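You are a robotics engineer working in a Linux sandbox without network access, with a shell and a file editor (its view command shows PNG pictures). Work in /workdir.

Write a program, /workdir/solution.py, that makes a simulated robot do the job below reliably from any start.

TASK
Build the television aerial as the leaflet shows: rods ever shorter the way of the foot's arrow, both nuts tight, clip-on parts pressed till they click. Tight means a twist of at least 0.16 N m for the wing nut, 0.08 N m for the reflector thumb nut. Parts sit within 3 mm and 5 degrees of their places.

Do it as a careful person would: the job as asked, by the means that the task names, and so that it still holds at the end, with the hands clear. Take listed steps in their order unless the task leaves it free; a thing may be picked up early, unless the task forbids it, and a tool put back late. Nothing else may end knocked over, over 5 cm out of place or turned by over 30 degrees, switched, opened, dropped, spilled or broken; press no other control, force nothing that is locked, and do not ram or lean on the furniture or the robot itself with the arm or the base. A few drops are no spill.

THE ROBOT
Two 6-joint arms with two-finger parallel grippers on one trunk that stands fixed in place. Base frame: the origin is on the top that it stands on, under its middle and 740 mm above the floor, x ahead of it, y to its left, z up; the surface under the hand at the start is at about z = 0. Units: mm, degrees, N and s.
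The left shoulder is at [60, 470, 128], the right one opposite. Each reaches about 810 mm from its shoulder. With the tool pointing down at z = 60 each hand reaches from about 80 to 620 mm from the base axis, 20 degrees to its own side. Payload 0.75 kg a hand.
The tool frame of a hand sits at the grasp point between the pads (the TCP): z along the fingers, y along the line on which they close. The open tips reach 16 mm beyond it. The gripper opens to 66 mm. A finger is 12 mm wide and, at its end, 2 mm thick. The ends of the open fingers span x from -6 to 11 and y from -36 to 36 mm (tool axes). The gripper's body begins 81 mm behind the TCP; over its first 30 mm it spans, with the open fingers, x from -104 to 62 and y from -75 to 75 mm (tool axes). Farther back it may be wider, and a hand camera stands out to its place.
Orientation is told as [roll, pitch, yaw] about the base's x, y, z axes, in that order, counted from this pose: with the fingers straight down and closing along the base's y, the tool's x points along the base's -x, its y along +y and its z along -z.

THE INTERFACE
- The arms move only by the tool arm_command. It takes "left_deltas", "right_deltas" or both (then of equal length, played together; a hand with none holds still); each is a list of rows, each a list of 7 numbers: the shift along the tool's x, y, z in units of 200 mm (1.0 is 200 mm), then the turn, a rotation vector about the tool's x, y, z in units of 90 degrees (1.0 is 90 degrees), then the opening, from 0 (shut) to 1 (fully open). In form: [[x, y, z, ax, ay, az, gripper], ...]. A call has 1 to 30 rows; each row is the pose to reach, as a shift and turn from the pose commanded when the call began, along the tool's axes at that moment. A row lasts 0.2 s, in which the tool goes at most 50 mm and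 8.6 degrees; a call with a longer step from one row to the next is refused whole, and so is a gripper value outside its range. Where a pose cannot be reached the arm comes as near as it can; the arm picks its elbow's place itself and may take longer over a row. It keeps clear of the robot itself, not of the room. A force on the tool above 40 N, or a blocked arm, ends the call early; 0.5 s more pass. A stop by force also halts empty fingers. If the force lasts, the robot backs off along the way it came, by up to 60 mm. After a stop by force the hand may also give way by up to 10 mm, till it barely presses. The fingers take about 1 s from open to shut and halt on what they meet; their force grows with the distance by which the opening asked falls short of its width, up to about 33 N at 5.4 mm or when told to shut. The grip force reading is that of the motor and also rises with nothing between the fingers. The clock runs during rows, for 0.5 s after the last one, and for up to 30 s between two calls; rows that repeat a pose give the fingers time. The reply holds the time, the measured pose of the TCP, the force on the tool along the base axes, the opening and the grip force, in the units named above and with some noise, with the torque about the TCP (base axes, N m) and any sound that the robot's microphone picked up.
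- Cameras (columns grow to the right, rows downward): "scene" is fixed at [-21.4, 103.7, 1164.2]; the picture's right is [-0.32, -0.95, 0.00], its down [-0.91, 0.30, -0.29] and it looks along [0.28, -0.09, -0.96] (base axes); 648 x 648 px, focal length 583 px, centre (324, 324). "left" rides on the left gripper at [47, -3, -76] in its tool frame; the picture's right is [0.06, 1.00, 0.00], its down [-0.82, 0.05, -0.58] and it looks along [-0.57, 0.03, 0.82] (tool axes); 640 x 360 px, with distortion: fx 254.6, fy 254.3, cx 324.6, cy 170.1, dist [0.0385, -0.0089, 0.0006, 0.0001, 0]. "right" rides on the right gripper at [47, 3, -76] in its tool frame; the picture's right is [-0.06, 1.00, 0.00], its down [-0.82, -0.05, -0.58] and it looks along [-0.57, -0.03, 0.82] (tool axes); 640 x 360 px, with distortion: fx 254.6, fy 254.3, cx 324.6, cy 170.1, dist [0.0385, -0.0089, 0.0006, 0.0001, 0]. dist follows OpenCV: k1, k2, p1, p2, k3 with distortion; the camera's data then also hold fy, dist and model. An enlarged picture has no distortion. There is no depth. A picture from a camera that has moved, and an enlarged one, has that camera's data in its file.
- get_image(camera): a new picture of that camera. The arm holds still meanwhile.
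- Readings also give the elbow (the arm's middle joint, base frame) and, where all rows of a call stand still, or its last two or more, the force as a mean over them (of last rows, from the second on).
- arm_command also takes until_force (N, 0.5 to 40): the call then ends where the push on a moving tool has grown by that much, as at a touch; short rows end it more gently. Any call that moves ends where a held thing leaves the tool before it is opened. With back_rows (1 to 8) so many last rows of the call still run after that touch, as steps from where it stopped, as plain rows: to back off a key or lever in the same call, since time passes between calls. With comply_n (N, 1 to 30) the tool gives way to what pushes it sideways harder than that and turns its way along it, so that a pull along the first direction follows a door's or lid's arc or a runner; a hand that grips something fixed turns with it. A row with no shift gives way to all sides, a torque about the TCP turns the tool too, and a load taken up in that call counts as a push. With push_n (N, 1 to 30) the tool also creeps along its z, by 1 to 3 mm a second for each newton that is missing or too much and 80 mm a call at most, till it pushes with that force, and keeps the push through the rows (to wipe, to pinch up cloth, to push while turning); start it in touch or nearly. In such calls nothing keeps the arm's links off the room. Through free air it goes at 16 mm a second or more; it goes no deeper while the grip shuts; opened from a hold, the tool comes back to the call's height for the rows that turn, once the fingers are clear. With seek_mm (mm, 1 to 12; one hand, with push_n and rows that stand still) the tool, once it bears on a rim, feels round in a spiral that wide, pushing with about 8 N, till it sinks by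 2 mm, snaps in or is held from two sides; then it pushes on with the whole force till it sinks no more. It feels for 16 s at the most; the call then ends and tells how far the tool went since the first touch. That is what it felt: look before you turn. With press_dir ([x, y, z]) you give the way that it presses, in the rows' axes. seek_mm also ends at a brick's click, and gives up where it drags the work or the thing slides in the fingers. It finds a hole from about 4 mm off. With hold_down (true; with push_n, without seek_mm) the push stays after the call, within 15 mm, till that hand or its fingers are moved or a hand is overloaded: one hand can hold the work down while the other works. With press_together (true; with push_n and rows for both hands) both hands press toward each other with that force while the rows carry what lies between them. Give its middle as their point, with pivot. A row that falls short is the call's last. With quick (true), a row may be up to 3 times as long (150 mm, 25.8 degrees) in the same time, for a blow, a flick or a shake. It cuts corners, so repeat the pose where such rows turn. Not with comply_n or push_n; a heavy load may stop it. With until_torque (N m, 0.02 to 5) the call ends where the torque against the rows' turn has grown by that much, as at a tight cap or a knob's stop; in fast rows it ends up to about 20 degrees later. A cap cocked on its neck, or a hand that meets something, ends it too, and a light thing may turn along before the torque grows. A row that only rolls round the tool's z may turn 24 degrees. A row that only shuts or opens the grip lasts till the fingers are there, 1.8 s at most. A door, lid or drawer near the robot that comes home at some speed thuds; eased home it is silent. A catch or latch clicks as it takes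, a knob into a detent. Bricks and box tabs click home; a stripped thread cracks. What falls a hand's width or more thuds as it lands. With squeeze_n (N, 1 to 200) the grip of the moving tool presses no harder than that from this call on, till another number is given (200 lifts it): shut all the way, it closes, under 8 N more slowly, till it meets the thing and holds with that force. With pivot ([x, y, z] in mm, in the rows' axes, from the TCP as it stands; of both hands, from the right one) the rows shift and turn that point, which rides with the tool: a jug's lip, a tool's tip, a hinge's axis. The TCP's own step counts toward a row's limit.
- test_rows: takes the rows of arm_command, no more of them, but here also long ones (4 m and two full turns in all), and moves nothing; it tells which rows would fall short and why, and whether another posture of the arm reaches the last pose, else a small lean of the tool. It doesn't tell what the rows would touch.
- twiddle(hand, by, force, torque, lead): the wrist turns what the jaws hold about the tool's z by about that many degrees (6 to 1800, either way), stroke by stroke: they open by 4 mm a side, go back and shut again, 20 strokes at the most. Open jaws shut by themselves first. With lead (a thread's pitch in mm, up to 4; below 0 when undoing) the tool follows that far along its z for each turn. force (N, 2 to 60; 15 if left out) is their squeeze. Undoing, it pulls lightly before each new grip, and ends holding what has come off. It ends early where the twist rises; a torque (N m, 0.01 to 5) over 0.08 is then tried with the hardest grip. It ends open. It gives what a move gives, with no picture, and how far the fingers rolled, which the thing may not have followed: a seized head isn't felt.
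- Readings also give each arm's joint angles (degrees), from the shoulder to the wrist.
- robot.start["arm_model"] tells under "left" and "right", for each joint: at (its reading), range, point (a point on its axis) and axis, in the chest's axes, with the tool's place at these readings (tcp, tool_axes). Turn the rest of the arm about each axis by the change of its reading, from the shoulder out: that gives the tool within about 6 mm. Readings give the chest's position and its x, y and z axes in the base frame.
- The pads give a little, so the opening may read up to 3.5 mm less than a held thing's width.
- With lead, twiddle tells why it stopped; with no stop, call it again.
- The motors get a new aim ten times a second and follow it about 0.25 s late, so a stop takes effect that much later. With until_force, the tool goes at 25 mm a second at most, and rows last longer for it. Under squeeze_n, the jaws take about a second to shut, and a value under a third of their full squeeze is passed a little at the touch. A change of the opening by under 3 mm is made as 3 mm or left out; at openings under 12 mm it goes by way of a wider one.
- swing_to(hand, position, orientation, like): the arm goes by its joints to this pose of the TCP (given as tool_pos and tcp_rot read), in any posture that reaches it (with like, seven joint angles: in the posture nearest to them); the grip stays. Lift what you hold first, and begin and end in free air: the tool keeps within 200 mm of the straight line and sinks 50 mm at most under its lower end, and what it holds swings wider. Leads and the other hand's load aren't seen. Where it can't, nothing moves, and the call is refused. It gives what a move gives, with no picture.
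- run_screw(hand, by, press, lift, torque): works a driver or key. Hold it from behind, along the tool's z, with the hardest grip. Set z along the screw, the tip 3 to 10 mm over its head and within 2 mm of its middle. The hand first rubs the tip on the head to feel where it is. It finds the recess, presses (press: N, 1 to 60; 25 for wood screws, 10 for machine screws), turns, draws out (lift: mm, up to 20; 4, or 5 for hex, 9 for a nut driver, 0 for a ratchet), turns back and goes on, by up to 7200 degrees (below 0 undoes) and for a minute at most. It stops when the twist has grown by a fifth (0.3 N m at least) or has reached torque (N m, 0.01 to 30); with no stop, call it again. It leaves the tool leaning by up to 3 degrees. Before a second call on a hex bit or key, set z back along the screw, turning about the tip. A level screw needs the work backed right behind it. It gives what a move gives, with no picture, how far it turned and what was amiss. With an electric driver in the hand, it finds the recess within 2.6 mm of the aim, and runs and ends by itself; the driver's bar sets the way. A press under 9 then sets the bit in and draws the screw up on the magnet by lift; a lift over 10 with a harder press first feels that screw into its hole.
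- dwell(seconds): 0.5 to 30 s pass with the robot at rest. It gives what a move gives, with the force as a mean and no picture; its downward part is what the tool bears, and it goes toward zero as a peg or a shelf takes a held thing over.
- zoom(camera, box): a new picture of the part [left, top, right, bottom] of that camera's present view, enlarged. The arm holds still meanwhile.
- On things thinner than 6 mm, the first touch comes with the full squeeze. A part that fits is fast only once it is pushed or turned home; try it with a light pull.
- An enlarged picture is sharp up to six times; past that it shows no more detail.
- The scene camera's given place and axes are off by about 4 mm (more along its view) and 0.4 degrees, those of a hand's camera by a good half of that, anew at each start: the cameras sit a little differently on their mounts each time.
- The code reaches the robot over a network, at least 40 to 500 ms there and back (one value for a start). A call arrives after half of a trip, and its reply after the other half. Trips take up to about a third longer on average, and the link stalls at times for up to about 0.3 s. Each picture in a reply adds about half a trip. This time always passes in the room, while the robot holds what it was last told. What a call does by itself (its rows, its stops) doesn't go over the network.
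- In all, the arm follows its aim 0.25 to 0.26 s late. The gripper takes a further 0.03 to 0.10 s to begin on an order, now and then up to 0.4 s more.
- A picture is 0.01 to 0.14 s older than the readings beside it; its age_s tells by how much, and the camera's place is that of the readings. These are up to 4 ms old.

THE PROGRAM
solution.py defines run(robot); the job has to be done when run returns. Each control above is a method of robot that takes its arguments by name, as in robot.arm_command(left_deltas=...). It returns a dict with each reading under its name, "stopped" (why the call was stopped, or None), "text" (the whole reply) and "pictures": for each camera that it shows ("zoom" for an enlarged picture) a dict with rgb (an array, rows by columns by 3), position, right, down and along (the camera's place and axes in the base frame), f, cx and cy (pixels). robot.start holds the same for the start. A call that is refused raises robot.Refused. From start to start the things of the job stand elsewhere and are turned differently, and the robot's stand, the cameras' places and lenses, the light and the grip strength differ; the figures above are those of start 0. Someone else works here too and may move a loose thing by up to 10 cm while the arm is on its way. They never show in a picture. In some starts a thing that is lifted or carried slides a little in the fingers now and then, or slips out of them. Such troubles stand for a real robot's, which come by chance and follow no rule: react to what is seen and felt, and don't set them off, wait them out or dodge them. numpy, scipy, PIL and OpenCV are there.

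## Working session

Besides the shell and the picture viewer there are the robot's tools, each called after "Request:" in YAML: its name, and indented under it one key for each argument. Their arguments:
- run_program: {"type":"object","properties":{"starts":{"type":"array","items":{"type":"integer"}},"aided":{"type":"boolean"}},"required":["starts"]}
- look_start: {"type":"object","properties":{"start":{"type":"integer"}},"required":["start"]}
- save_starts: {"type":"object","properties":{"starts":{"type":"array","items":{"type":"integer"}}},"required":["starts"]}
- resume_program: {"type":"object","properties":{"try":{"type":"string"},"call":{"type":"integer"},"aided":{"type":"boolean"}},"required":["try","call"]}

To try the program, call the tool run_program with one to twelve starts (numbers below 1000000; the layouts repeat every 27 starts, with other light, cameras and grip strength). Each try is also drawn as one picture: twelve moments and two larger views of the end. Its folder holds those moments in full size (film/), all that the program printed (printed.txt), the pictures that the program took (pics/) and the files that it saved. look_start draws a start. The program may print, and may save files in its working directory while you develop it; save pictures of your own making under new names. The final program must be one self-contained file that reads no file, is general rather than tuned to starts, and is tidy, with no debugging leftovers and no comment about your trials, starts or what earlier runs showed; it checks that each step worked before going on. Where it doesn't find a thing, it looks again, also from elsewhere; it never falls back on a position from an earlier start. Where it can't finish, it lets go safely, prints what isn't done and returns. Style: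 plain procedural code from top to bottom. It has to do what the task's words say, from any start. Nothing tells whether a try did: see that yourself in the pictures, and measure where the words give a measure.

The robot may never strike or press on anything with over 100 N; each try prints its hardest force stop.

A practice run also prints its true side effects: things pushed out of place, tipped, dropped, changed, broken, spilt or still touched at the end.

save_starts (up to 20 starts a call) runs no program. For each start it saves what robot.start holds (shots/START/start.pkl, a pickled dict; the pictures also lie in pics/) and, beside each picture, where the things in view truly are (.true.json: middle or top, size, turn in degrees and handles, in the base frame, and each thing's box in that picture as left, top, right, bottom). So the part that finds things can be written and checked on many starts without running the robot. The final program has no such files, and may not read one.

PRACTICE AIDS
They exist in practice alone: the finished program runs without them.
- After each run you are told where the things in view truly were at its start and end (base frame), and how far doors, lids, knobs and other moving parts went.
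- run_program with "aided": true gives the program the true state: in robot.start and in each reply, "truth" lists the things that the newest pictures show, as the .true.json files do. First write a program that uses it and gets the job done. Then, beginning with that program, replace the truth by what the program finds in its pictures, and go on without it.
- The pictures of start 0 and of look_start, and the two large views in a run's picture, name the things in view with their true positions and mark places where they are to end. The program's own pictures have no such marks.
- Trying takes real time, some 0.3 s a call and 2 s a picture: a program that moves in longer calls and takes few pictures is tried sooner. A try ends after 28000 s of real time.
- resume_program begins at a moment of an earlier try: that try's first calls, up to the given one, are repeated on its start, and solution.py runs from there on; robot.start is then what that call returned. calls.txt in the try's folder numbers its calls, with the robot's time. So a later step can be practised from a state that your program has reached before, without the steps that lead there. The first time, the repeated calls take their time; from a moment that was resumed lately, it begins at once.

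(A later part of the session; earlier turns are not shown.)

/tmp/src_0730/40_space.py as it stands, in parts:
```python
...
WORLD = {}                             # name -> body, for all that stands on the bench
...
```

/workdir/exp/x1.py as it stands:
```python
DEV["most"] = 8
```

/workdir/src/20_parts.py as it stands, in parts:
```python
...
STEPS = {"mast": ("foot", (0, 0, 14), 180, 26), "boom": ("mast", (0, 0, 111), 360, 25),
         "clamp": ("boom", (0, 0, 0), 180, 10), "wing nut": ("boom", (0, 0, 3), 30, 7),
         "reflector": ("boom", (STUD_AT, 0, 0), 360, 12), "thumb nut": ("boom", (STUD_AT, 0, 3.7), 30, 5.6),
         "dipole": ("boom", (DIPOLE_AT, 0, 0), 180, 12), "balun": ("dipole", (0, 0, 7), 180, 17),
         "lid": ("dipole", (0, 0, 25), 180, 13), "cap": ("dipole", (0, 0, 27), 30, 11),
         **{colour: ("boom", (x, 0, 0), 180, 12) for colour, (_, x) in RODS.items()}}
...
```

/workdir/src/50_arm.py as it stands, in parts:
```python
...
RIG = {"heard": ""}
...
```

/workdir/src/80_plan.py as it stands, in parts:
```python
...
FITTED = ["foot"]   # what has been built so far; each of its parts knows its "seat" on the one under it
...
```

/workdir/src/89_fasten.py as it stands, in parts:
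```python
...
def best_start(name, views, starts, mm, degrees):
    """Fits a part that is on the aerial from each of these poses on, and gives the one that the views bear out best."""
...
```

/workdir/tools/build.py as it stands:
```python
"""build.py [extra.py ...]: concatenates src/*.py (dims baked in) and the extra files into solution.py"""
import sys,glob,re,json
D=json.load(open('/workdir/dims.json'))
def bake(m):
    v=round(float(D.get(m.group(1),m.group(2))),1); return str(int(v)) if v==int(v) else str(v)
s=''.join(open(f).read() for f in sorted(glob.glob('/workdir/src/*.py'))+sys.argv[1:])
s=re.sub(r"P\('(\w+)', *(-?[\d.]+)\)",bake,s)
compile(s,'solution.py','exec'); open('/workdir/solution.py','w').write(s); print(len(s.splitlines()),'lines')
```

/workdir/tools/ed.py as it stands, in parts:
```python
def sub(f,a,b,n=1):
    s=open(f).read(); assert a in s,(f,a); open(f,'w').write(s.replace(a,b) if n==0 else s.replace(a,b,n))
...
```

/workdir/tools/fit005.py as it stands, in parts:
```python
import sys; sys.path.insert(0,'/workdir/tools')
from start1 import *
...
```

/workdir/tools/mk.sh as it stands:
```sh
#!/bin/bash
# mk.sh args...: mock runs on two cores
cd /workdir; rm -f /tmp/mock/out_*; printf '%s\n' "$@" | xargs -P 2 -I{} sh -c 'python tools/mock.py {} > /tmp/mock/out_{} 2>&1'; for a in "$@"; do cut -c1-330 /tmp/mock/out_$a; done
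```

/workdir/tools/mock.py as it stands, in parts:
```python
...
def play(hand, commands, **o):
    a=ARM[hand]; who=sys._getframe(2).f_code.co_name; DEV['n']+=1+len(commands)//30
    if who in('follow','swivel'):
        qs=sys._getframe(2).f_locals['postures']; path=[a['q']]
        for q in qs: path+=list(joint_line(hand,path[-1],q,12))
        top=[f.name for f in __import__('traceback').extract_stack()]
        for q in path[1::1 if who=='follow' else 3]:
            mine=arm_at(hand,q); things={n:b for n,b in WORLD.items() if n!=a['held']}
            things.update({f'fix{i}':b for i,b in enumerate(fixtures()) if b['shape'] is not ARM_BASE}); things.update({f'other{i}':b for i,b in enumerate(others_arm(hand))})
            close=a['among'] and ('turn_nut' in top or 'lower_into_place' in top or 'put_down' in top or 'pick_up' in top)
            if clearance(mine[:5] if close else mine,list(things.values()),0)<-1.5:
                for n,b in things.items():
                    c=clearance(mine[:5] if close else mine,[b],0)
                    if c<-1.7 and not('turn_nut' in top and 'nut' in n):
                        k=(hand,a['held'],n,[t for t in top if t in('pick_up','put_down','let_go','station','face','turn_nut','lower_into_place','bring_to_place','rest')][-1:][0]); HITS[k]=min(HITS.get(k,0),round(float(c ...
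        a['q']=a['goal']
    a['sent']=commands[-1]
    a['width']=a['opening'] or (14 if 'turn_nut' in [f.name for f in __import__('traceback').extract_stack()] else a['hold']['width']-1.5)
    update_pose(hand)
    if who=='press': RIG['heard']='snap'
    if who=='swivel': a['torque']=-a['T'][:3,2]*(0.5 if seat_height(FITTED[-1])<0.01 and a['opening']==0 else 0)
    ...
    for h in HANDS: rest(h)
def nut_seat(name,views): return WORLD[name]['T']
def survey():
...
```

```bash
cd /workdir; cat src/85_measure.py src/88_handle.py
```

```text
# ---------------------------------------------------------------- measuring from close by

def shows(view, body):
    local = apply(inv(view["camera"]["T"]), middle(body))
    off = np.abs(project(view, local) - view["size"] / 2) - view["size"] / 2
    return local[2] < body["shape"]["radius"] or off.max() * local[2] < 1.3 * body["shape"]["radius"] * view["f"]


def observe(views, loose=None, search=0.0):
    """Corrects the hands' poses, their grips and the aerial's pose by the views, and that of one loose part."""
    cameras = {view["camera"]["hand"]: view["camera"] for view in views}
    bodies = [body for body in WORLD.values() if any(shows(view, body) for view in views)]
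    held, nodes, ties, before = [arm["held"] for arm in ARM.values()], [], [], []
    for hand, camera in cameras.items():
        arm = ARM[hand]
        nodes.append(camera)
        ties.append(tie(None, camera, 1.5, 0.4, modelled_pose(hand, arm["q"], arm["model"]) @ arm["mount"]))
        if arm["held"]:
            pads = {"T": camera["T"] @ inv(arm["mount"]) @ pose(PAD)}
            nodes += [pads, WORLD[arm["held"]]]
            ties += [tie(camera, pads, (2, 0.5, 2), (2, 6, 2)), tie(pads, nodes[-1], 0.01, 0.01)]
    for name, body in WORLD.items():
        if name == loose:
            ties.append(tie(WORLD[STEPS[name][0]], body, 3, (4, 4, 15), body["seat"]) if name in FITTED else resting_tie(name))
        elif name == "foot":
            ties.append(tie(None, body, (1.5, 1.5, 0.02), (0.02, 0.02, 1)))
        elif name in FITTED:
            ties.append(tie(WORLD[STEPS[name][0]], body, 0.3, 1.0 if name == "mast" else 0.6, body["seat"]))
        elif name not in held and any(body is b for b in bodies):
            ties.append(tie(None, body, 0.8, min(2, 50 / body["shape"]["radius"])))
            before.append((body, body["T"]))
        else:
            continue
        nodes.append(body)
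    fit(views, bodies, nodes, ties, WORLD.values(), search, rounds=(12, 7, 4, 3), most=500)
    for body, T in before:
        body["T"] = T
    for hand, camera in cameras.items():
        arm = ARM[hand]
        tool = camera["T"] @ inv(arm["mount"])
        arm["trim"] = tool @ inv(modelled_pose(hand, arm["q"], arm["model"]))
        if arm["held"]:
            arm["grip"] = inv(tool) @ WORLD[arm["held"]]["T"]
        update_pose(hand)


def resting_tie(name):
    """A part that lies nearly flat on one level lies quite flat there."""
    body = WORLD[name]
    T, upward = body["T"], np.argmax(np.abs(body["T"][2, :3]))
    axis, points = T[:3, upward] * np.sign(T[2, upward]), apply(T, body["shape"]["probes"])
    ground = support_height(points[points[:, 2] < points[:, 2].min() + 9])
    if name == "mast" or axis[2] < np.cos(np.radians(8 if body["shape"]["radius"] < 60 else 2)) or np.ptp(ground) > 1:
        return rest_tie(body)
    flat = pose(middle(body), rot(np.cross(axis, EZ), np.degrees(np.arccos(min(axis[2], 1))))) @ pose(-middle(body)) @ T
    rise = ground[0] - lowest(body_at(flat, body["shape"]))
    up = np.arange(3) == upward
    return tie(None, body, np.where(up, 0.4, 6), np.where(up, 10, 0.5), shifted(flat, rise * EZ)) if abs(rise) < 3 else rest_tie(body)


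def part_views(camera, body):
    """Enlarged views that cover the part, and last a wide one."""
    shape = body["shape"]
    length = shape["high"] - shape["low"]
    count = int(length.max() / 110) + 1
    steps = (np.arange(count) - (count - 1) / 2)[:, None] * np.eye(3)[np.argmax(length)] * length.max() / count
    size = np.linalg.norm(length) + 25 if count == 1 else 130
    aims = [aim for aim in apply(body["T"], shape["centre"] + steps) if unit(apply(inv(camera["T"]), aim))[2] > 0.62]
    return [hand_view(camera, aim, size) for aim in aims] + [hand_view(camera, middle(body), max(260, 2.3 * shape["radius"]))]


def like_before(name, T, before):
    """Of the poses in which the part looks as at T, the nearest to the one before; a round one has its x axis level."""
    turn = 180 if name == "wing nut" else STEPS[name][2] if name in STEPS else 360
    if name in ROUND:
        x = np.cross(T[:3, 2], EZ) if abs(T[2, 2]) < 0.9 else before[:3, 0]
        T = frame(T[:3, 3], np.cross(T[:3, 2], x), T[:3, 2])
    return min((T @ pose(R=rot(EZ, angle)) for angle in range(0, 360, max(turn, 180))), key=lambda twin: gap(twin, before)[1])


def face(name):
    """Brings a free hand's camera to where it sees a loose part well. Gives that hand, or None."""
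    body = WORLD[name]
    aim, far = middle(body), 170 + 0.45 * body["shape"]["radius"]
    points = apply(body["T"], body["shape"]["probes"][::1 + len(body["shape"]["probes"]) // 50])
    for distances, elevations, margin in (((far, far + 50), (65, 50), 30), ((far - 35, far + 20, far + 110), (85, 68, 50, 35), 14)):
        for hand in sorted(HANDS, key=lambda hand: np.linalg.norm(aim - SHOULDER[hand])):
            if go_and_look(hand, aim, distances, elevations, points, margin):
                return hand
    return None


def inspect(name):
    """Looks from close by at where a loose part is thought to lie. Tells whether it may be there."""
    body, known, hand = WORLD[name], standing(name), face(name)
    if hand is None:
        return True
    aim, before, views = middle(body), body["T"], part_views(hand_camera(hand), body)
    whole = views[0] if len(views) == 2 else views[-1]
    observe(views, name, search=4)
    if name == "boom":
        body["T"] = best_twin(views[:-1], body, known)
        observe(views, name)
    if body["shape"]["radius"] < 60 or body["matched"] < 0.8:
        found = recognise([whole], name, [(whole, apply(before, LOOKS[name][1]))], known, also=[before, body["T"]])
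        if found["score"] < 0.9 and body["matched"] < 0.8:
            del WORLD[name]
            look_for([dict(views[-1], area=(aim - 170, aim + 170))], [name])
            return False
        if found["score"] >= 0.9:
            body["T"] = found["T"]
            observe(views, name)
    body["T"] = like_before(name, body["T"], before)
    return True


def search(name):
    """Looks for a part all over the bench: with the fixed camera, and then with the hands'."""
    for hand in HANDS:
        rest(hand)
    look_for([dict(scene_view(), area=(BENCH.min(0), BENCH.max(0)))], [name])
    aims = [np.array([x, y, 10.0]) for x in (60, 230, 400) for y in range(-680, 600, 170)]
    while aims and name not in WORLD:
        aim = aims.pop(0)
        hand = "left" if aim[1] > 0 else "right"
        if go_and_look(hand, aim, (250, 320), (75, 55)):
            look_for([dict(hand_view(hand_camera(hand), aim, 260), area=(aim - 200, aim + 200))], [name])


def follow_aerial(view):
    """Finds what has been built again, as one rigid thing that may have been pushed along the bench."""
    parts, foot, results = [WORLD[name] for name in FITTED], WORLD["foot"], []
    before = foot["T"]
    for yaw, search in ((0, 0), (0, 30), (-5, 30), (5, 30), (-10, 30), (10, 30)):
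        foot["T"] = before @ pose(R=rot(EZ, yaw))
        for name in FITTED[1:]:
            WORLD[name]["T"] = WORLD[STEPS[name][0]]["T"] @ WORLD[name]["seat"]
        ties = [tie(None, foot, (30, 30, 0.02), (0.02, 0.02, 8))] + [tie(foot, part, 0.05, 0.05) for part in parts[1:]]
        fit([view], parts, parts if search else [], ties, WORLD.values(), search, rounds=(9, 6, 3) if search else (3,))
        share = sum(part["matched"] * part["seen"] for part in parts) / (1 + sum(part["seen"] for part in parts))
        results.append((share - 0.1 * bool(search), [part["T"] for part in parts]))
    for part, T in zip(parts, max(results, key=lambda result: result[0])[1]):
        part["T"] = T


def take_stock():
    """Checks with the fixed camera that all things lie as they are thought to, and looks for those that do not."""
    for hand in HANDS:
        rest(hand)
    view, doubtful = dict(scene_view(), area=(BENCH.min(0), BENCH.max(0))), {}
    follow_aerial(view)
    for name in [name for name in STEPS if name in WORLD and "seat" not in WORLD[name]]:
        body = judge([view], name, WORLD[name]["T"], standing(name))
        if body["shown"] > 0.6 and body["edges"] + 0.5 * body["colour"] < 0.75:
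            doubtful[name] = WORLD.pop(name)
    look_for([view], missing())
    WORLD.update({**doubtful, **WORLD})


def locate(name):
    """Makes sure of how a loose part lies now, unless it has just been measured on the aerial."""
    if "seat" in WORLD.get(name, ()):
        return
    for _ in range(8):
        if name not in WORLD:
            search(name)
        if name not in WORLD:
            break
        place = middle(WORLD[name])
        if inspect(name):
            return
        REJECTED.append((name, place))
    raise Trouble(f"the {name} is not to be found")


def station(hand, aim, subjects, coming=()):
    """Takes the free hand to where its camera sees the subjects round the aim well, and from aside of the other one."""
    obstacles = [*WORLD.values(), *fixtures(), *arm_bodies(OTHER[hand]), *coming]
    screens = [*WORLD.values(), *arm_bodies(OTHER[hand])]
    other = unit((ARM[OTHER[hand]]["T"] @ ARM[OTHER[hand]]["mount"])[:3, 3] * [1, 1, 0] - aim * [1, 1, 0])
    groups = [apply(body["T"], body["shape"]["probes"]) for body in subjects]
    groups = [points[np.argsort(np.linalg.norm(points - aim, axis=1))[:90:2]] for points in groups]
    worth, ranked = {}, []
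    for order, T in enumerate(viewpoints(hand, aim, (180, 230, 290), (15, 28, 42))):
        eye = (T @ ARM[hand]["mount"])[:3, 3]
        key = tuple(np.round(eye))
        if key not in worth:
            seen = min(in_sight(eye, points, screens).mean() for points in groups)
            aside = 1 - (unit((eye - aim) * [1, 1, 0]) @ other) ** 2
            worth[key] = (0.05 + seen) * (0.4 + aside) * (1.4 - unit(eye - aim)[2]) / (100 + np.linalg.norm(eye - aim))
        ranked.append((worth[key] / (1 + order / 1000), T))
    ranked.sort(key=lambda entry: -entry[0])
    travel_to_any(hand, (T for _, T in ranked if hand_fits(hand, T, FULL_WIDTH, obstacles, 25, 25)))


def close_views(aim):
    return [hand_view(camera, aim, size) for camera in map(hand_camera, HANDS) for size in (60, 210)]


# ---------------------------------------------------------------- taking, putting down and fitting

def pad_point(hand):
    return apply(ARM[hand]["T"], PAD)


def grips(hand):
    """Whether the fingers are as far apart as the part is wide."""
    return -4.5 < ARM[hand]["width"] - ARM[hand]["hold"]["width"] < 3


def check_grip(hand):
    if not grips(hand):
        raise Trouble(f"the {ARM[hand]['held']} is not in the fingers")


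def pick_up(name, stop):
    hold, body, opening = stop["hold"], WORLD[name], stop["opening"]
    hand, before = hold["hand"], body["T"]
    arm, above = ARM[hand], drawn_back(before @ hold["T"])
    wide = FULL_WIDTH if hand_fits(hand, above, FULL_WIDTH, standing() + fixtures(), 8) else opening
    set_fingers(hand, min(wide, arm["opening"]))
    travel(hand, above)
    set_fingers(hand, wide)
    body.pop("seat", None)
    observe(part_views(hand_camera(hand), body), name, search=4)
    if body["matched"] < 0.55 or gap(before, body["T"])[0] > 10:
        body["T"] = before
        raise Trouble(f"the {name} does not lie as it did")
    body["T"] = like_before(name, body["T"], before)
    set_fingers(hand, opening)
    arm.update(taken=dict(stop, T=body["T"]), hold=hold, among=opening)
    tool = body["T"] @ hold["T"]
    settle(hand, tool @ pose(-16 * EZ), (2.0, 1.5, 4.0))
    if np.abs(settle(hand, tool, (1.5, 1.5, 1.1), free=False)).max() > 2.8:
        raise Trouble(f"the fingers do not get to the {name}")
    set_fingers(hand, 0, squeeze_n=SOFT.get(name, 200))
    arm.update(held=name, grip=inv(hold["T"]))
    body.pop("group", None)
    check_grip(hand)
    move(hand, shifted(tool, stop["out"]), 4.0)
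    check_grip(hand)
    camera = hand_camera(hand)
    observe([hand_view(camera, pad_point(hand), size) for size in (60, 220)], search=3)


def farthest_move(hand, shift, pace):
    """Shifts the hand by as much of this as it can reach."""
    ends = [shifted(ARM[hand]["T"], share * shift) for share in np.linspace(1, 0, 9)]
    move(hand, next((T for T in ends if joint_room(joints_for(hand, T)) > -2), ends[-1]), pace)


def let_go(hand, opening):
    """Opens the fingers and draws the hand back along them."""
    arm = ARM[hand]
    arm["held"] = None
    set_fingers(hand, opening, squeeze_n=200)
    arm["among"] = None
    ends = [arm["T"] @ pose(-back * EZ) for back in (45, 35, 28)]
    end = next((T for T in ends if hand_fits(hand, T, opening, standing() + fixtures(), 4)), drawn_back(arm["T"]))
    farthest_move(hand, end[:3, 3] - arm["T"][:3, 3], 5.0)


def put_down(hand, stop):
    arm, name = ARM[hand], ARM[hand]["held"]
    tool = stop["T"] @ stop["hold"]["T"]
    tool = shifted(tool, EZ * (lowest(body_at(stop["T"], SHAPES[name])) - lowest(body_at(tool @ arm["grip"], SHAPES[name]))))
    travel(hand, shifted(tool, stop["out"]))
    check_grip(hand)
    move(hand, shifted(tool, -1.5 * EZ), 2.5, free=False)
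    WORLD[name]["T"] = stop["T"]
    let_go(hand, stop["opening"])


def fetch(name, fitting, waiting=()):
    """Takes the part, by way of the bench if need be, till it can be brought where it is to go. Gives the stop there.

    Parts that are in its way are put aside first; the waiting ones are those that it is itself in the way of."""
    for _ in range(9):
        locate(name)
        blocking = in_the_way(name, waiting) if len(waiting) < 3 else []
        if blocking:
            put_aside(blocking[0], (*waiting, name))
            continue
        leg = plan(name, fitting)
        if leg is None:
            raise Trouble(f"there is no way to take the {name}")
        SHUNNED[name] += [leg["index"] - leg["index"] % len(LEANS) + (leg["index"] + k) % len(LEANS) for k in (-1, 0, 1)]
        pick_up(name, leg["from"])
        if leg["last"]:
            return leg["to"]
        put_down(leg["to"]["hold"]["hand"], leg["to"])
        del SHUNNED[name][-3:]
    raise Trouble(f"the {name} does not come to lie as it should")


def put_aside(name, waiting=()):
    stop = fetch(name, False, waiting)
    put_down(stop["hold"]["hand"], stop)
    del SHUNNED[name][-3:]
    locate(name)


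def empty_hand(hand):
    """After trouble: puts back what is still held, and takes the fingers out from among things."""
    arm, name = ARM[hand], ARM[hand]["held"]
    if name and grips(hand) and not posture_is_free(hand, arm["q"], 4):
        farthest_move(hand, 35 * EZ, 4.0)
    if name and grips(hand):
        put_down(hand, arm["taken"])
    elif name or arm["among"]:
        let_go(hand, max(arm["among"], arm["width"] + 4))
        if name:
            WORLD[name]["T"] = laid_down(WORLD[name]["T"], SHAPES[name], middle(WORLD[name]) + EZ)


def over_place(hand, turn, height):
    """The tool's pose that has the held part so high over its place."""
    arm = ARM[hand]
    return place_of(arm["held"], turn) @ pose(height * EZ) @ inv(arm["grip"])


def offset(name, turn):
    """Where the part is, as seen from its place."""
    return inv(place_of(name, turn)) @ WORLD[name]["T"]


def beside_place(hand, turn):
    """A pose of the tool a little over and beside the place, from which its camera sees where the part is to go."""
    arm, name = ARM[hand], ARM[hand]["held"]
    parent, _, _, entry = STEPS[name]
    aim, points = apply(place_of(name), entry * EZ), apply(WORLD[parent]["T"], SHAPES[parent]["probes"])
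    points = points[np.argsort(np.linalg.norm(points - aim, axis=1))[:120:2]]
    over, obstacles, options = over_place(hand, turn, entry + 14), standing() + fixtures(), []
    for mm, angle in [(0, 0), *itertools.product((14, 26), range(0, 360, 45))]:
        T = shifted(over, mm * rot(EZ, angle) @ EX)
        load = [body_at(T @ arm["grip"], SHAPES[name])]
        if hand_fits(hand, T, arm["width"], obstacles, 7, 9) and clearance(load, obstacles, 7) >= 7:
            options.append((seen_share(hand, T, arm["width"], points, load + [WORLD[n] for n in FITTED]) - mm / 250, T))
    return max(options, key=lambda option: option[0], default=(0, over))[1]


def take_aim(hand, turn):
    """Measures with both cameras how the held part stands to its place, and brings it over that."""
    name = ARM[hand]["held"]
    entry = STEPS[name][3]
    for _ in range(3):
        before = ARM[hand]["grip"]
        observe(close_views((apply(place_of(name), entry * EZ) + apply(WORLD[name]["T"], (entry - 14) * EZ)) / 2), search=5)
        if WORLD[name]["matched"] > 0.6 and max(gap(before, ARM[hand]["grip"])) < 2.5:
            break
    else:
        raise Trouble(f"the {name} is not to be made out in the fingers")
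    settle(hand, over_place(hand, turn, entry + 9), (1.5, 1.5, 4))
    check_grip(hand)


def bring_to_place(hand, turn):
    name = ARM[hand]["held"]
    parent, _, _, entry = STEPS[name]
    travel(hand, beside_place(hand, turn))
    check_grip(hand)
    seated = over_place(hand, turn, 0)
    coming = finger_bodies(seated, FULL_WIDTH) + [body_at(seated, PALM), body_at(place_of(name, turn), SHAPES[name])]
    station(OTHER[hand], apply(place_of(name), entry * EZ), [WORLD[name], WORLD[parent]], coming)


def lower_into_place(hand, turn, enough):
    """Lowers the part gently till it is no more than so high over its place, lifting it a little where it catches."""
    name, caught, aside = ARM[hand]["held"], 0, np.zeros(3)
    height = entry = STEPS[name][3]
    take_aim(hand, turn)
    while caught < 16:
        move(hand, shifted(over_place(hand, turn, max(height - 7, enough - 6)), aside), 1.5, free=False)
        check_grip(hand)
        if not enough <= offset(name, turn)[2, 3] <= height - 2.5:
            observe(close_views(apply(place_of(name), entry * EZ)), search=3)
        reached = offset(name, turn)[2, 3]
        if reached < enough:
            return
        if reached > height - 2.5:
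            caught += 1
            aside = 0.1 * caught * rot(EZ, 137.5 * caught) @ EX
            if caught % 4 == 0 and reached > entry - 4:
                move(hand, over_place(hand, turn, entry + 14), 4.0)
                move(hand, beside_place(hand, turn), 4.0)
                take_aim(hand, turn)
            else:
                move(hand, shifted(over_place(hand, turn, reached + 4), aside), 3.0)
        height = min(reached, height)
    raise Trouble(f"the {name} does not go into its place")
```

```bash
cd /workdir; cat src/80_plan.py src/40_space.py
```

```text
# ---------------------------------------------------------------- planning how a part is taken, turned and brought

FITTED = ["foot"]   # what has been built so far; each of its parts knows its "seat" on the one under it
LEANS = np.arange(0, 360, 10)
ALL_ROUND = [rot(EZ, angle) @ EX for angle in range(0, 180, 30)]
# A pinch: the point between the pads, the way they close, the width there, how far the tips reach past the point,
# and the most that the hand may lean when the part is fitted in this hold.
PINCHES = {"mast": [((0, 0, 60), EX, 20, 6, 60), ((0, 0, 45), EX, 20, 6, 60), ((0, 0, 60), EY, 20, 6, -1),
                    ((0, 0, 97), EY, 22, 4, 30)],
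           "boom": [((0, 0, -4.5), EY, 15, 3.5, 30)] + [((x, 0, -7.5), EZ, 15, 4, 95) for x in (-75, 64)],
           "clamp": [((0, 0, -2), EY, 22, 3.5, 30), ((0, 0, -1), EX, 30, 3, -1)]
           + [((0, y, z), EX, 30, 2, -1) for y in (-9, 9) for z in (-4.5, 0)] + [((x, 0, -1), EY, 22, 2, -1) for x in (-9, 9)],
           "wing nut": [((0, 0, 5.5), EY, 13.8, 3.5, 0), ((0, 0, 7), EY, 13.8, 1.5, -1)]
           + [((0, 0, 12.5), rot(EZ, roll) @ EX, 35.5, bite, -1) for roll in (-16, -8, 0, 8, 16) for bite in (3.3, 4.4, 5.5)]
           + [((0, 0, z), EX, 35.5, 1.5, -1) for z in (9, 12.5)],
           "reflector": [((-34, 0, 78), EX, 12, 8, 20), ((-34, 0, 63), EY, 14.6, 4, 60), ((-10, 0, -3), EY, 22, 4, 40)],
           "thumb nut": [((0, 0, z), axis, 16.1, bite, most) for axis in ALL_ROUND for z, bite, most in ((9.5, 3, 30), (7.5, 1.5, -1))],
           "dipole": [((0, 0, 17), EX, 38, 6, 30), ((0, 0, 19.5), EY, 44, 3, -1), ((0, 0, -6), EY, 21.9, 3, -1)],
           "balun": [((0, 0, z), axis, 9.4, bite, most) for axis in ALL_ROUND for z, bite, most in ((22, 4, 30), (18, 2.5, -1))],
           "lid": [((0, 0, z), axis, width, bite, most) for axis, width in ((EX, 43.1), (EY, 49.1))
                   for z, bite, most in ((-1, 3, 30), (0.5, 2, -1), (-4.5, 2, -1))],
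           "cap": [((0, 0, z), axis, 16, bite, most) for axis in ALL_ROUND for z, bite, most in ((9.5, 4, 30), (7, 2.5, -1))],
           **{colour: [((0, 0, 8), EX, 14, 4, 20)] + [((x, 0, z), EY, 21.9, 2.5, -1) for x in (-5, 5) for z in (-5.5, -4.2, -2.5)]
              for colour in RODS}}
# The ways in which a part may be put down, and by how many degrees it may be off them when it is let go.
RESTS = {"mast": ([ON_SIDE, ON_SIDE.T], 0), "boom": ([UPRIGHT], 0), "clamp": ([UPRIGHT, ON_SIDE, ON_SIDE.T], 10),
         "wing nut": ([UPRIGHT] + [ON_SIDE @ rot(EZ, roll) for roll in (-12, 12)], 20),
         "reflector": ([UPRIGHT], 0), "thumb nut": ([UPRIGHT, ON_SIDE], 10), "dipole": ([UPRIGHT, ON_END, ON_END.T], 0),
         "balun": ([UPRIGHT], 40), "lid": ([UPRIGHT, ON_SIDE, ON_END], 0), "cap": ([UPRIGHT, ON_SIDE], 20),
         **{colour: ([UPRIGHT, ON_END, ON_END.T], 10) for colour in RODS}}
HOLDS = {}                                # name -> all the ways to hold that part
SHUNNED = {name: [] for name in STEPS}    # name -> the holds that have been tried on it without getting it anywhere


def place_of(name, turn=0):
    parent, place = STEPS[name][:2]
    return (WORLD[parent]["T"] if parent in FITTED else place_of(parent)) @ pose(place, rot(EZ, turn))


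def places_of(name):
    return [place_of(name, turn) for turn in range(0, 360, STEPS[name][2])]


def planned(name):
    return body_at(place_of(name), SHAPES[name])


def stand_off(tool):
    """How far back along its fingers a hand begins and ends a grasp: less up on the aerial, where the arms are stretched."""
    return np.where(tool[..., 2, 3] > 120, 22.0, 45.0)


def drawn_back(tool, share=1.0):
    out = tool.copy()
    out[..., :3, 3] -= share * stand_off(tool)[..., None] * tool[..., :3, 2]
    return out


def holds_of(name):
    """Every pinch at every lean and either way round, for each hand; "T" is the tool's pose in the part's frame."""
    if name not in HOLDS:
        part, holds = [body_at(np.eye(4), SHAPES[name])], []
        for (point, axis, width, bite, most), sign, lean in itertools.product(PINCHES[name], (1, -1), LEANS):
            along = rot(axis, lean) @ (EY if axis[2] else -EZ)
            T = frame(point, sign * axis, along) @ pose(bite * EZ - PAD)
            clear = all(clearance(finger_bodies(T @ pose(-back * EZ), width + 5), part, 1) >= 1 for back in (0, 8, 20))
            tips = np.array([T @ (x, s * (width / 2 + 3), PAD[2] + 0.3, 1) for x in (-2, 9.3) for s in (1, -1)])
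            holds.append({"T": T, "tips": tips, "width": width, "bite": bite,
                          "clear": clear and clearance([body_at(T, PALM)], part, 4) >= 4,
                          "fits": -along[2] >= np.cos(np.radians(max(most, 0) + 1)) and most >= 0})
        HOLDS[name] = [dict(hold, hand=hand) for hand in HANDS for hold in holds]
    return HOLDS[name]


def reach_costs(name, poses, rise=20):
    """For each pose of the part and each hold, how awkward that is; infinite out of reach or too near the bench."""
    holds = holds_of(name)
    costs = np.full((len(poses), len(holds)), np.inf)
    for hand in HANDS:
        index = np.array([i for i, hold in enumerate(holds) if hold["clear"] and hold["hand"] == hand])
        tools = poses[:, None] @ np.array([holds[i]["T"] for i in index])
        rows, columns = np.nonzero(tools[..., 2, 2] < 0.1)
        tools = tools[rows, columns]
        room = joint_room(joints_for(hand, np.array([tools, drawn_back(tools), shifted(tools, rise * EZ)]))).min(0)
        palm = (tools[:, 2, :3] @ PALM["corners"].T).min(1) + tools[:, 2, 3]
        tips = (np.array([holds[i]["tips"] for i in index])[columns] @ poses[rows, :3].transpose(0, 2, 1)).reshape(-1, 3)
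        tip = (tips[:, 2] - support_height(tips)).reshape(len(rows), -1).min(1) if len(rows) else 0
        cost = (1.2 * np.arccos(np.minimum(-tools[:, 2, 2], 1)) + 0.15 * np.maximum(12 - room, 0)
                + 0.1 * np.maximum(25 - palm, 0) + 1.5 * np.abs(tools[:, 2, 1]))
        good = (room > 0.5) & (palm > 9) & (tip > 0.6)
        costs[rows[good], index[columns[good]]] = cost[good]
    return costs


def finger_room(name, T, hold, obstacles):
    """How far each finger can stand off the part at T while the hand comes and goes; None if it cannot."""
    hand, tool, part = hold["hand"], T @ hold["T"], [body_at(T, SHAPES[name])]
    if hand_fits(hand, tool, hold["width"], obstacles, 0.6, 5):
        for room in (6, 4, 2.5):
            width = hold["width"] + 2 * room
            if (all(hand_fits(hand, drawn_back(tool, share), width, obstacles, 0.6 + 4 * share, 5) for share in (0, 0.2, 0.4, 0.7, 1))
                    and clearance(finger_bodies(tool, width), part, 1) >= 1):
                return room
    return None


def way_out(name, T, hold, obstacles):
    """The shift that takes the held part from T into free air: straight up, or else up and back along the fingers."""
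    hand, tool = hold["hand"], T @ hold["T"]
    under = [WORLD["board"], WORLD["tray"]] + [WORLD[n] for n in FITTED if clearance([body_at(T, SHAPES[name])], [WORLD[n]], 2) < 2]
    above = [body for body in obstacles if not any(body is other for other in under)]
    for shift, things in ((40 * EZ, above), (22 * EZ - 35 * tool[:3, 2], obstacles), (6 * EZ - 50 * tool[:3, 2], obstacles)):
        end = shifted(tool, shift)
        load = [body_at(shifted(T, shift), SHAPES[name])]
        if (all(clearance([body_at(shifted(T, share * shift), SHAPES[name])], things, 0) > -0.7 for share in np.linspace(0.1, 0.9, 9))
                and clearance(load, obstacles + link_bodies(hand, joints_for(hand, end)), 4) >= 4
                and all(hand_fits(hand, shifted(tool, share * shift), hold["width"], obstacles, 3 * share, 5) for share in (0.3, 0.6, 1))):
            return shift
    return None


def stop_at(name, T, hold, obstacles, fitting=False):
    """How the hand takes or leaves the part at T in this hold, and what that adds to the cost; None if it cannot."""
    room = finger_room(name, T, hold, obstacles)
    out = room and (EZ if fitting else way_out(name, T, hold, obstacles))
    if out is None or not guard_allows(hold["hand"], T @ hold["T"], stand_off(T @ hold["T"])):
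        return None
    return {"T": T, "hold": hold, "opening": hold["width"] + 2 * room, "out": out,
            "cost": {6: 0, 4: 0.3, 2.5: 1}[room] + 0.5 * (1 - unit(out)[2])}


def awkwardness(name, obstacles):
    """The cost of the easiest way to take the part as it lies; infinite if there is none."""
    T, best = WORLD[name]["T"], np.inf
    costs = reach_costs(name, T[None])[0]
    for i in np.argsort(costs):
        if costs[i] < best - 0.1 and (stop := stop_at(name, T, holds_of(name)[i], obstacles)):
            best = min(best, costs[i] + stop["cost"])
    return best


def loose_near(body, reach, *but):
    """The loose parts within reach of the body, the nearest first."""
    gaps = {name: clearance([WORLD[name]], [body], reach) for name in STEPS if name in WORLD and name not in [*FITTED, *but]}
    return sorted((name for name in gaps if gaps[name] < reach), key=gaps.get)


def in_the_way(name, waiting):
    """The loose parts that had better go before this one is taken."""
    near, now = loose_near(WORLD[name], 70, name, *waiting), awkwardness(name, standing(name) + fixtures())
    enough = max(awkwardness(name, standing(name, *near) + fixtures()) + 1, 2) if near and now > 2 else now
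    if now <= enough:
        return []
    for other in near[::-1]:
        fewer = [n for n in near if n != other]
        near = fewer if awkwardness(name, standing(name, *fewer) + fixtures()) <= enough else near
    return sorted(near, key=lambda other: awkwardness(other, standing(other) + fixtures()))


def shut_in_by(name):
    """The later parts that would be hard to get at once this one is fitted."""
    others = []
    for other in loose_near(planned(name), 170, name):
        then = awkwardness(other, standing(name, other) + fixtures() + [planned(name)])
        if then > 1.5 and then > awkwardness(other, standing(other) + fixtures()) + 0.3:
            others.append(other)
    return others


def free_spots(name, avoided):
    """Spots of the bench with much room round them: some for both hands and some on each side."""
    grid = np.array([(x, y, 0.0) for x in range(110, 481, 15) for y in range(-510, 511, 15)])
    ring = 22 * np.array([rot(EZ, angle) @ EX for angle in range(0, 360, 45)])
    heights = support_height((grid[:, None] + ring).reshape(-1, 3)).reshape(len(grid), -1)
    grid[:, 2] = heights[:, 0]
    points = np.vstack([apply(b["T"], b["shape"]["probes"]) for b in standing(name) + robot_stands() + avoided])
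    points = points[(points[:, 2] > 10) & (points[:, 2] < 250)]
    room = np.minimum(cKDTree(points[:, :2]).query(grid[:, :2])[0], 130) * (np.ptp(heights, axis=1) < 1)
    reach = np.array([np.linalg.norm((grid - SHOULDER[hand])[:, :2], axis=1) for hand in HANDS])
    spots = []
    for worth in (room - np.maximum(reach.max(0) - 490, 0), *(room - 0.4 * np.abs(r - 380) for r in reach)):
        for _ in range(3):
            spots.append(grid[np.argmax(worth)])
            worth[np.linalg.norm(grid - spots[-1], axis=1) < 60] = -np.inf
    return spots


def bench_poses(name, avoided=()):
    """Poses in which the part can be put down on free spots; one way is that in which it lies now."""
    shape, rests, now, poses = SHAPES[name], RESTS[name][0], WORLD[name]["T"][:3, :3], []
    rests = rests + [now] * all(rest[2] @ now[2] < 0.97 for rest in rests)
    for spot, rest, yaw in itertools.product(free_spots(name, list(avoided)), rests, range(0, 360, 30)):
        R = rot(EZ, yaw) @ rest
        T = pose(spot - R @ (shape["centre"] if name != "reflector" else [-15, 0, 0]), R)
        T[2, 3] += spot[2] - lowest(body_at(T, shape))
        poses.append(T)
    return poses


def lies_free(name, T, obstacles):
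    """Whether the part can be put down at T, clear of all else and on one level."""
    points = apply(T, SHAPES[name]["probes"])
    low = points[points[:, 2] < points[:, 2].min() + 12]
    return (np.ptp(support_height(low)) < 1 and clearance([body_at(shifted(T, 2 * EZ), SHAPES[name])], obstacles, 1) >= 1
            and clearance([body_at(shifted(T, 12 * EZ), SHAPES[name])], obstacles, 10) >= 10)


def best_legs(costs, first_goal, slack):
    """The cheapest way from pose 0 to a goal, as legs (from pose, hold, to pose, hold that the hand stands as there)."""
    to_go = np.where(np.arange(len(costs)) >= first_goal, 0.0, np.inf)
    holds, rounds = np.arange(costs.shape[1]), []
    for _ in range(4):
        options = costs + to_go[:, None]
        options[0] = np.inf
        ends, value, stands = options.argmin(0), options.min(0), holds.copy()
        on_bench = options[:first_goal].argmin(0), options[:first_goal].min(0)
        for steps in range(-slack // 10, slack // 10 + 1):
            other = holds - holds % len(LEANS) + (holds + steps) % len(LEANS)
            better = on_bench[1][other] + 0.25 * steps ** 2 < value
            ends[better], stands[better] = on_bench[0][other][better], other[better]
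            value[better] = on_bench[1][other][better] + 0.25 * steps ** 2
        totals = costs[:first_goal] + value
        to_go = np.r_[totals.min(1) + 3, to_go[first_goal:]]
        rounds.append((totals.argmin(1), ends, stands))
    legs, at = [], 0
    while np.isfinite(to_go[0]) and at < first_goal:
        best, ends, stands = rounds.pop()
        legs.append((at, best[at], ends[best[at]], stands[best[at]]))
        at = legs[-1][2]
    return legs


def first_leg(name, goals, fitting):
    """The first leg of the best way to bring the part to one of the goals, by way of the bench if need be; or None."""
    holds, obstacles = holds_of(name), standing(name) + fixtures()
    for direct in (True, False):
        poses = np.array([WORLD[name]["T"], *([] if direct else bench_poses(name)), *goals])
        costs, first_goal, stops = reach_costs(name, poses), len(poses) - len(goals), {}
        np.add.at(costs[0], SHUNNED[name], 0.7)
        if fitting:
            costs[first_goal:] = np.where([hold["fits"] for hold in holds],
                                          2 * reach_costs(name, poses[first_goal:], STEPS[name][3] + 14), np.inf)
        while legs := best_legs(costs, first_goal, RESTS[name][1]):
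            unchecked = [stop for leg in legs for stop in (leg[:2], leg[2:]) if stop not in stops]
            if not unchecked:
                return {"name": name, "index": legs[0][1], "from": stops[legs[0][:2]], "to": stops[legs[0][2:]], "last": len(legs) == 1}
            for at, hold in dict.fromkeys(unchecked):
                at_place = fitting and at >= first_goal
                if at > 0 and not at_place and not lies_free(name, poses[at], obstacles):
                    costs[at] = np.inf
                    break
                stop = stops[at, hold] = stop_at(name, poses[at], holds[hold], obstacles, at_place)
                costs[at, hold] += stop["cost"] if stop else np.inf
    return None


def plan(name, fitting):
    """The first leg of the way to the part's place, or else to a spot well out of the way; or None."""
    if not fitting:
        return first_leg(name, bench_poses(name, [WORLD[name], *(planned(n) for n in STEPS if n not in FITTED)]), False)
    leg = first_leg(name, places_of(name), True)
    if leg is None and name == "boom" and "seat" not in WORLD[name]:
        # A boom on its side may have to be laid on the mast the wrong way round, to be taken from above there.
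        return first_leg(name, [place_of(name, 180)], True)
    return leg


# ---------------------------------------------------------------- the room, and what would touch what

WORLD = {}                             # name -> body, for all that stands on the bench
ARM = {hand: {} for hand in HANDS}     # what is known of each arm
FINGERS = {s: make_shape(finger_pieces(s, FINGER_HULL)) for s in (1, -1)}
FINGERS_SEEN = {s: make_shape(finger_pieces(s, FINGER_AS_SEEN)) for s in (1, -1)}
FINGERTIPS = {s: make_shape(finger_pieces(s, FINGER_AS_SEEN[:2])) for s in (1, -1)}
PALM = make_shape([block(46, 152, (-108, -70), "black"), block((20, 57), 26, (-88, -66), "black"),
                   block((-105, -20), 54, (-132, -90), "black"), post(0, -235, -105, 76, "black", sides=8)], 5.0)
TURNING_PALM = make_shape([post(0, -135, -66, 215, "black", sides=12), post(0, -235, -135, 76, "black", sides=8)], 8.0)
UPPER_LINK = make_shape([tube((0, 0, 60), (0, 0, 300), 84, "black", sides=8),
                         tube((-20, 0, 300), (100, 0, 300), 100, "black", sides=8)], 15.0)
LOWER_LINK = make_shape([tube((0, 0, 0), (0, 0, 215), 70, "black", sides=8)], 10.0)
ARM_BASE = make_shape([post(0, 0, 14, 220, "black", sides=8), post(0, 14, 80, 144, "black", sides=8),
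                       post(0, 80, 165, 130, "black", sides=8), block((-195, -60), 105, (0, 78), "black")], 5.0)
TRUNK = make_shape([post(0, 0, 55, 115, "black", sides=8), tube((0, 0, 30), (-150, 0, 760), 70, "black", sides=8)], 10.0)
WALLS = make_shape([block((-900, -835), (-700, 500), (0, 900), "white"), block(1800, (440, 500), (0, 900), "white")], 100.0)


def body_at(T, shape, **more):
    return {"T": T, "shape": shape, **more}


def robot_stands():
    stands = {hand: small_pose(ARM[hand]["model"][9:15]) for hand in HANDS}
    return [body_at(stands["left"], TRUNK)] + [body_at(T @ pose(SHOULDER[hand] * [1, 1, 0]), ARM_BASE) for hand, T in stands.items()]


def fixtures():
    """What stands in the way besides the things on the bench."""
    return robot_stands() + ([body_at(WORLD["board"]["T"], WALLS)] if "board" in WORLD else [])


def finger_bodies(T, width, shapes=FINGERS):
    return [body_at(T @ pose(EY * s * width / 2), shape) for s, shape in shapes.items()]


def link_bodies(hand, q):
    model = ARM[hand]["model"]
    stand, frames = small_pose(model[9:15]), links(hand, q + joint_errors(model, q))
    return [body_at(stand @ frames[1], UPPER_LINK), body_at(stand @ frames[2], LOWER_LINK)]


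def arm_bodies(hand):
    """The arm as it stands now, without what it holds."""
    arm = ARM[hand]
    return finger_bodies(arm["T"], arm["width"]) + [body_at(arm["T"], PALM)] + link_bodies(hand, arm["q"])


def standing(*but):
    """The things on the bench that no hand holds, but for the named ones."""
    held = [arm["held"] for arm in ARM.values()]
    return [body for name, body in WORLD.items() if name not in but and name not in held]


def middle(body):
    return apply(body["T"], body["shape"]["centre"])


def lowest(body):
    return (body["shape"]["corners"] @ body["T"][2, :3]).min() + body["T"][2, 3]


def clearance(movers, obstacles, enough):
    """The least gap between the two lists of bodies (below zero: overlap), told up to enough."""
    least = enough
    if not obstacles:
        return least
    centres = np.array([middle(b) for b in obstacles])
    radii = np.array([b["shape"]["radius"] for b in obstacles])
    for mover in movers:
        apart = np.linalg.norm(centres - middle(mover), axis=1) - radii - mover["shape"]["radius"]
        for i in np.flatnonzero(apart < enough):
            for a, b in ((mover, obstacles[i]), (obstacles[i], mover)):
                shape, reach = b["shape"], max(least, 0)
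                points = apply(inv(b["T"]) @ a["T"], a["shape"]["probes"])
                points = points[np.all((points > shape["low"] - reach) & (points < shape["high"] + reach), 1)]
                if len(points):
                    least = min(least, depth_outside(shape, points).min())
    return least


def hand_fits(hand, T, width, obstacles, margin, bulk=None):
    """Whether the fingers at T keep the margin, and the rest of the arm a wider one."""
    bulk = margin + 6 if bulk is None else bulk
    q = joints_for(hand, T)
    fingers, palm, (upper, lower) = finger_bodies(T, width), body_at(T, PALM), link_bodies(hand, q)
    return (joint_room(q) > 0 and min(map(lowest, fingers)) > min(margin, 0.8) and lowest(palm) > bulk
            and clearance(fingers, obstacles, margin) >= margin and clearance([palm], obstacles, bulk) >= bulk
            and clearance([upper, lower], [b for b in obstacles if b["shape"] is not ARM_BASE], bulk) >= bulk
            and (q[4] < 60 or clearance([palm], [lower], 5) >= 5) and (q[2] < 130 or clearance([palm], [upper], 5) >= 5))
```

```bash
cd /workdir; cat > /tmp/p.py <<'E'
import sys; sys.path.insert(0,'/workdir/tools')
from ed import *
f='/workdir/tools/mock.py'
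sub(f,"def nut_seat(name,views): return WORLD[name]['T']","def best_start(name,views,starts,mm,degrees): return WORLD[STEPS[name][0]]['T']@WORLD[name]['seat']")
sub(f,"if who=='press': RIG['heard']='snap'","if who=='press' and 'snap' not in RIG['heard']: RIG['heard']+='snap'")
sub(f,"or 'pick_up' in top)","or 'pick_up' in top or 'press_home' in top)")
sub(f,"if c<-1.7 and not('turn_nut' in top and 'nut' in n):","if c<-1.7 and not('turn_nut' in top and 'nut' in n) and not('press_home' in top and n==FITTED[-1]):")
sub(f,"'bring_to_place','rest')","'bring_to_place','rest','press_home')")
E
python /tmp/p.py; cat tools/ed.py; python tools/build.py exp/harness.py exp/x1.py; tools/mk.sh 0 2
```

```text
def sub(f,a,b,n=1):
    s=open(f).read(); assert a in s,(f,a); open(f,'w').write(s.replace(a,b) if n==0 else s.replace(a,b,n))
def cut(f,a,b,new):
    s=open(f).read(); i=s.index(a); j=s.index(b,i) if b else len(s); open(f,'w').write(s[:i]+new+s[j:])
2685 lines
--- 0
[8] mast: there is no way to take the clamp
[17] mast: there is no way to take the clamp
[26] mast: there is no way to take the clamp
[35] mast: there is no way to take the clamp
given up after foot
calls 35 cpu 106 picks 0 aside ['clamp', 'clamp', 'clamp', 'clamp'] nowhere [] explored 0 hits {}
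--- 2
calls 823 cpu 82 picks 23 aside [] nowhere [] explored 0 hits {}
```

```bash
cd /workdir; head -30 /tmp/mock/log0.txt; ls runs/*/ck_survey.pkl | tail -12; grep -n "put_aside\|FAILED" runs/034_start0/log.txt | head; cat src/00_kin.py | sed -n 1,125p
```

```text
[0] > do_step mast 0
[0] > inspect mast
[5] < inspect True
[5] > put_aside clamp ('mast',)
[5] > inspect clamp
[8] < inspect True
[8] > plan clamp False
[8] < put_aside TROUBLE there is no way to take the clamp
[8] < do_step TROUBLE there is no way to take the clamp
[8] FAILED mast there is no way to take the clamp
[8] > do_step mast 1
[8] > take_stock
[9] > inspect mast
[14] < inspect True
[14] > put_aside clamp ('mast',)
[14] > inspect clamp
[17] < inspect True
[17] > plan clamp False
[17] < put_aside TROUBLE there is no way to take the clamp
[17] < do_step TROUBLE there is no way to take the clamp
[17] FAILED mast there is no way to take the clamp
[17] > do_step mast 2
[17] > take_stock
[18] > inspect mast
[23] < inspect True
[23] > put_aside clamp ('mast',)
[23] > inspect clamp
[26] < inspect True
[26] > plan clamp False
[26] < put_aside TROUBLE there is no way to take the clamp
runs/023_start5/ck_survey.pkl
runs/034_start0/ck_survey.pkl
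runs/034_start1/ck_survey.pkl
runs/034_start14/ck_survey.pkl
runs/034_start2/ck_survey.pkl
runs/034_start5/ck_survey.pkl
runs/034_start7/ck_survey.pkl
runs/035_start0/ck_survey.pkl
runs/036_start0/ck_survey.pkl
runs/037_start0/ck_survey.pkl
runs/038_start0/ck_survey.pkl
runs/039_start0/ck_survey.pkl
17:[84] FAILED mast the left arm was stopped: stopped in row 13 (left hand): the held thing left the tool; the commanded pose is now the measured one
44:[140] FAILED mast the mast is not to be made out in the fingers
261:[595] > put_aside lid
531:[1123] FAILED cap the cap is not in the fingers
549:[1150] FAILED cap the cap is not in the fingers
567:[1175] FAILED cap the cap is not in the fingers
585:[1199] FAILED cap the cap is not in the fingers
import itertools
import cv2
import numpy as np
from scipy.optimize import least_squares
from scipy.spatial import cKDTree
from scipy.spatial.transform import Rotation

# ---------------------------------------------------------------- poses (4 x 4, mm)

EX, EY, EZ = np.eye(3)


def unit(v):
    v = np.asarray(v, float)
    return v / max(np.linalg.norm(v), 1e-12)


def rot(axis, degrees):
    return cv2.Rodrigues(unit(axis) * np.radians(degrees))[0]


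def rotvec(R):
    return Rotation.from_matrix(R[:3, :3]).as_rotvec()


def pose(p=(0, 0, 0), R=None):
    T = np.eye(4)
    T[:3, 3] = p
    if R is not None:
        T[:3, :3] = R
    return T


def inv(T):
    return pose(-T[:3, :3].T @ T[:3, 3], T[:3, :3].T)


def apply(T, points):
    return np.asarray(points, float) @ T[:3, :3].T + T[:3, 3]


def shifted(T, v):
    return pose(v) @ T


def frame(p, y, z):
    """The pose at p with this z axis and a y axis as near to y as can be."""
    z = unit(z)
    x = unit(np.cross(y, z))
    return pose(p, np.column_stack([x, np.cross(z, x), z]))


def gap(A, B):
    """Distance (mm) and angle (degrees) between two poses."""
    cosine = (np.trace(A[:3, :3].T @ B[:3, :3]) - 1) / 2
    return np.linalg.norm(A[:3, 3] - B[:3, 3]), np.degrees(np.arccos(np.clip(cosine, -1, 1)))


def between(A, B, t):
    turn = cv2.Rodrigues(t * rotvec(A[:3, :3].T @ B[:3, :3]))[0]
    return pose(A[:3, 3] + t * (B[:3, 3] - A[:3, 3]), A[:3, :3] @ turn)


# ---------------------------------------------------------------- arm kinematics

HANDS = ("left", "right")
OTHER = {"left": "right", "right": "left"}
SIDE = {"left": -1, "right": 1}
SHOULDER = {"left": np.array([60.0, 470.0, 127.8]), "right": np.array([60.0, -470.0, 127.8])}
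UPPER_ARM, FOREARM, WRIST_TO_TCP = np.array([60.0, 0.0, 300.0]), 300.0, 199.8
JOINT_RANGE = np.array([[-120, 130], [-70, 68], [22, 165], [-110, 110], [8, 123], [-171, 171]], float)
FINGERS_DOWN = np.diag([-1.0, 1.0, -1.0])


def joint_turn(axis, degrees):
    """Turns about the y (1) or z (2) axis, for any array of angles."""
    i, j = (axis + 1) % 3, (axis + 2) % 3
    T = np.zeros(np.shape(degrees) + (4, 4))
    T[..., 3, 3] = T[..., axis, axis] = 1
    T[..., i, i] = T[..., j, j] = np.cos(np.radians(degrees))
    T[..., j, i] = np.sin(np.radians(degrees))
    T[..., i, j] = -T[..., j, i]
    return T


def links(hand, q):
    """The frames after each of the six joints, and last the tool's (q may hold many postures)."""
    s, q = SIDE[hand], np.asarray(q, float)
    steps = ((SHOULDER[hand], 2, s), (0, 1, 1), (UPPER_ARM, 1, 1), (EZ * FOREARM, 2, s), (0, 1, 1), (0, 2, s))
    T, out = np.eye(4), []
    for joint, (offset, axis, sign) in enumerate(steps):
        T = T @ pose(offset) @ joint_turn(axis, sign * q[..., joint])
        out.append(T)
    return out + [T @ pose(EZ * WRIST_TO_TCP)]


def posture(hand, T):
    """The elbow-up joint angles that put the tool at T (one pose or many)."""
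    w = T[..., :3, 3] - WRIST_TO_TCP * T[..., :3, 2] - SHOULDER[hand]
    upper, reach = np.linalg.norm(UPPER_ARM), np.linalg.norm(w, axis=-1)
    crank = np.degrees(np.arctan2(UPPER_ARM[0], UPPER_ARM[2]))
    bend = np.degrees(np.arccos(np.clip((reach ** 2 - upper ** 2 - FOREARM ** 2) / (2 * upper * FOREARM), -1, 1)))
    rise = np.degrees(np.arccos(np.clip((reach ** 2 + upper ** 2 - FOREARM ** 2) / (2 * upper * reach), -1, 1)))
    q1 = np.degrees(np.arctan2(w[..., 1], w[..., 0]))
    q2 = np.degrees(np.arctan2(np.hypot(w[..., 0], w[..., 1]), w[..., 2])) - rise - crank
    q3 = bend + crank
    W = joint_turn(1, -q2 - q3) @ joint_turn(2, -q1) @ T
    q4 = np.degrees(np.arctan2(W[..., 1, 2], W[..., 0, 2]))
    q5 = np.degrees(np.arccos(np.clip(W[..., 2, 2], -1, 1)))
    q6 = np.degrees(np.arctan2(W[..., 2, 1], -W[..., 2, 0]))
    return np.stack([SIDE[hand] * q1, q2, q3, SIDE[hand] * q4, q5, SIDE[hand] * q6], -1)


def joint_room(q):
    """How many degrees the posture keeps from the ends of the working range."""
    return np.minimum(q - JOINT_RANGE[:, 0], JOINT_RANGE[:, 1] - q).min(-1)


def tool_pose(position, angles):
    return pose(position, Rotation.from_euler("xyz", angles, degrees=True).as_matrix() @ FINGERS_DOWN)


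def tool_angles(T):
    return Rotation.from_matrix(T[:3, :3] @ FINGERS_DOWN).as_euler("xyz", degrees=True)
```

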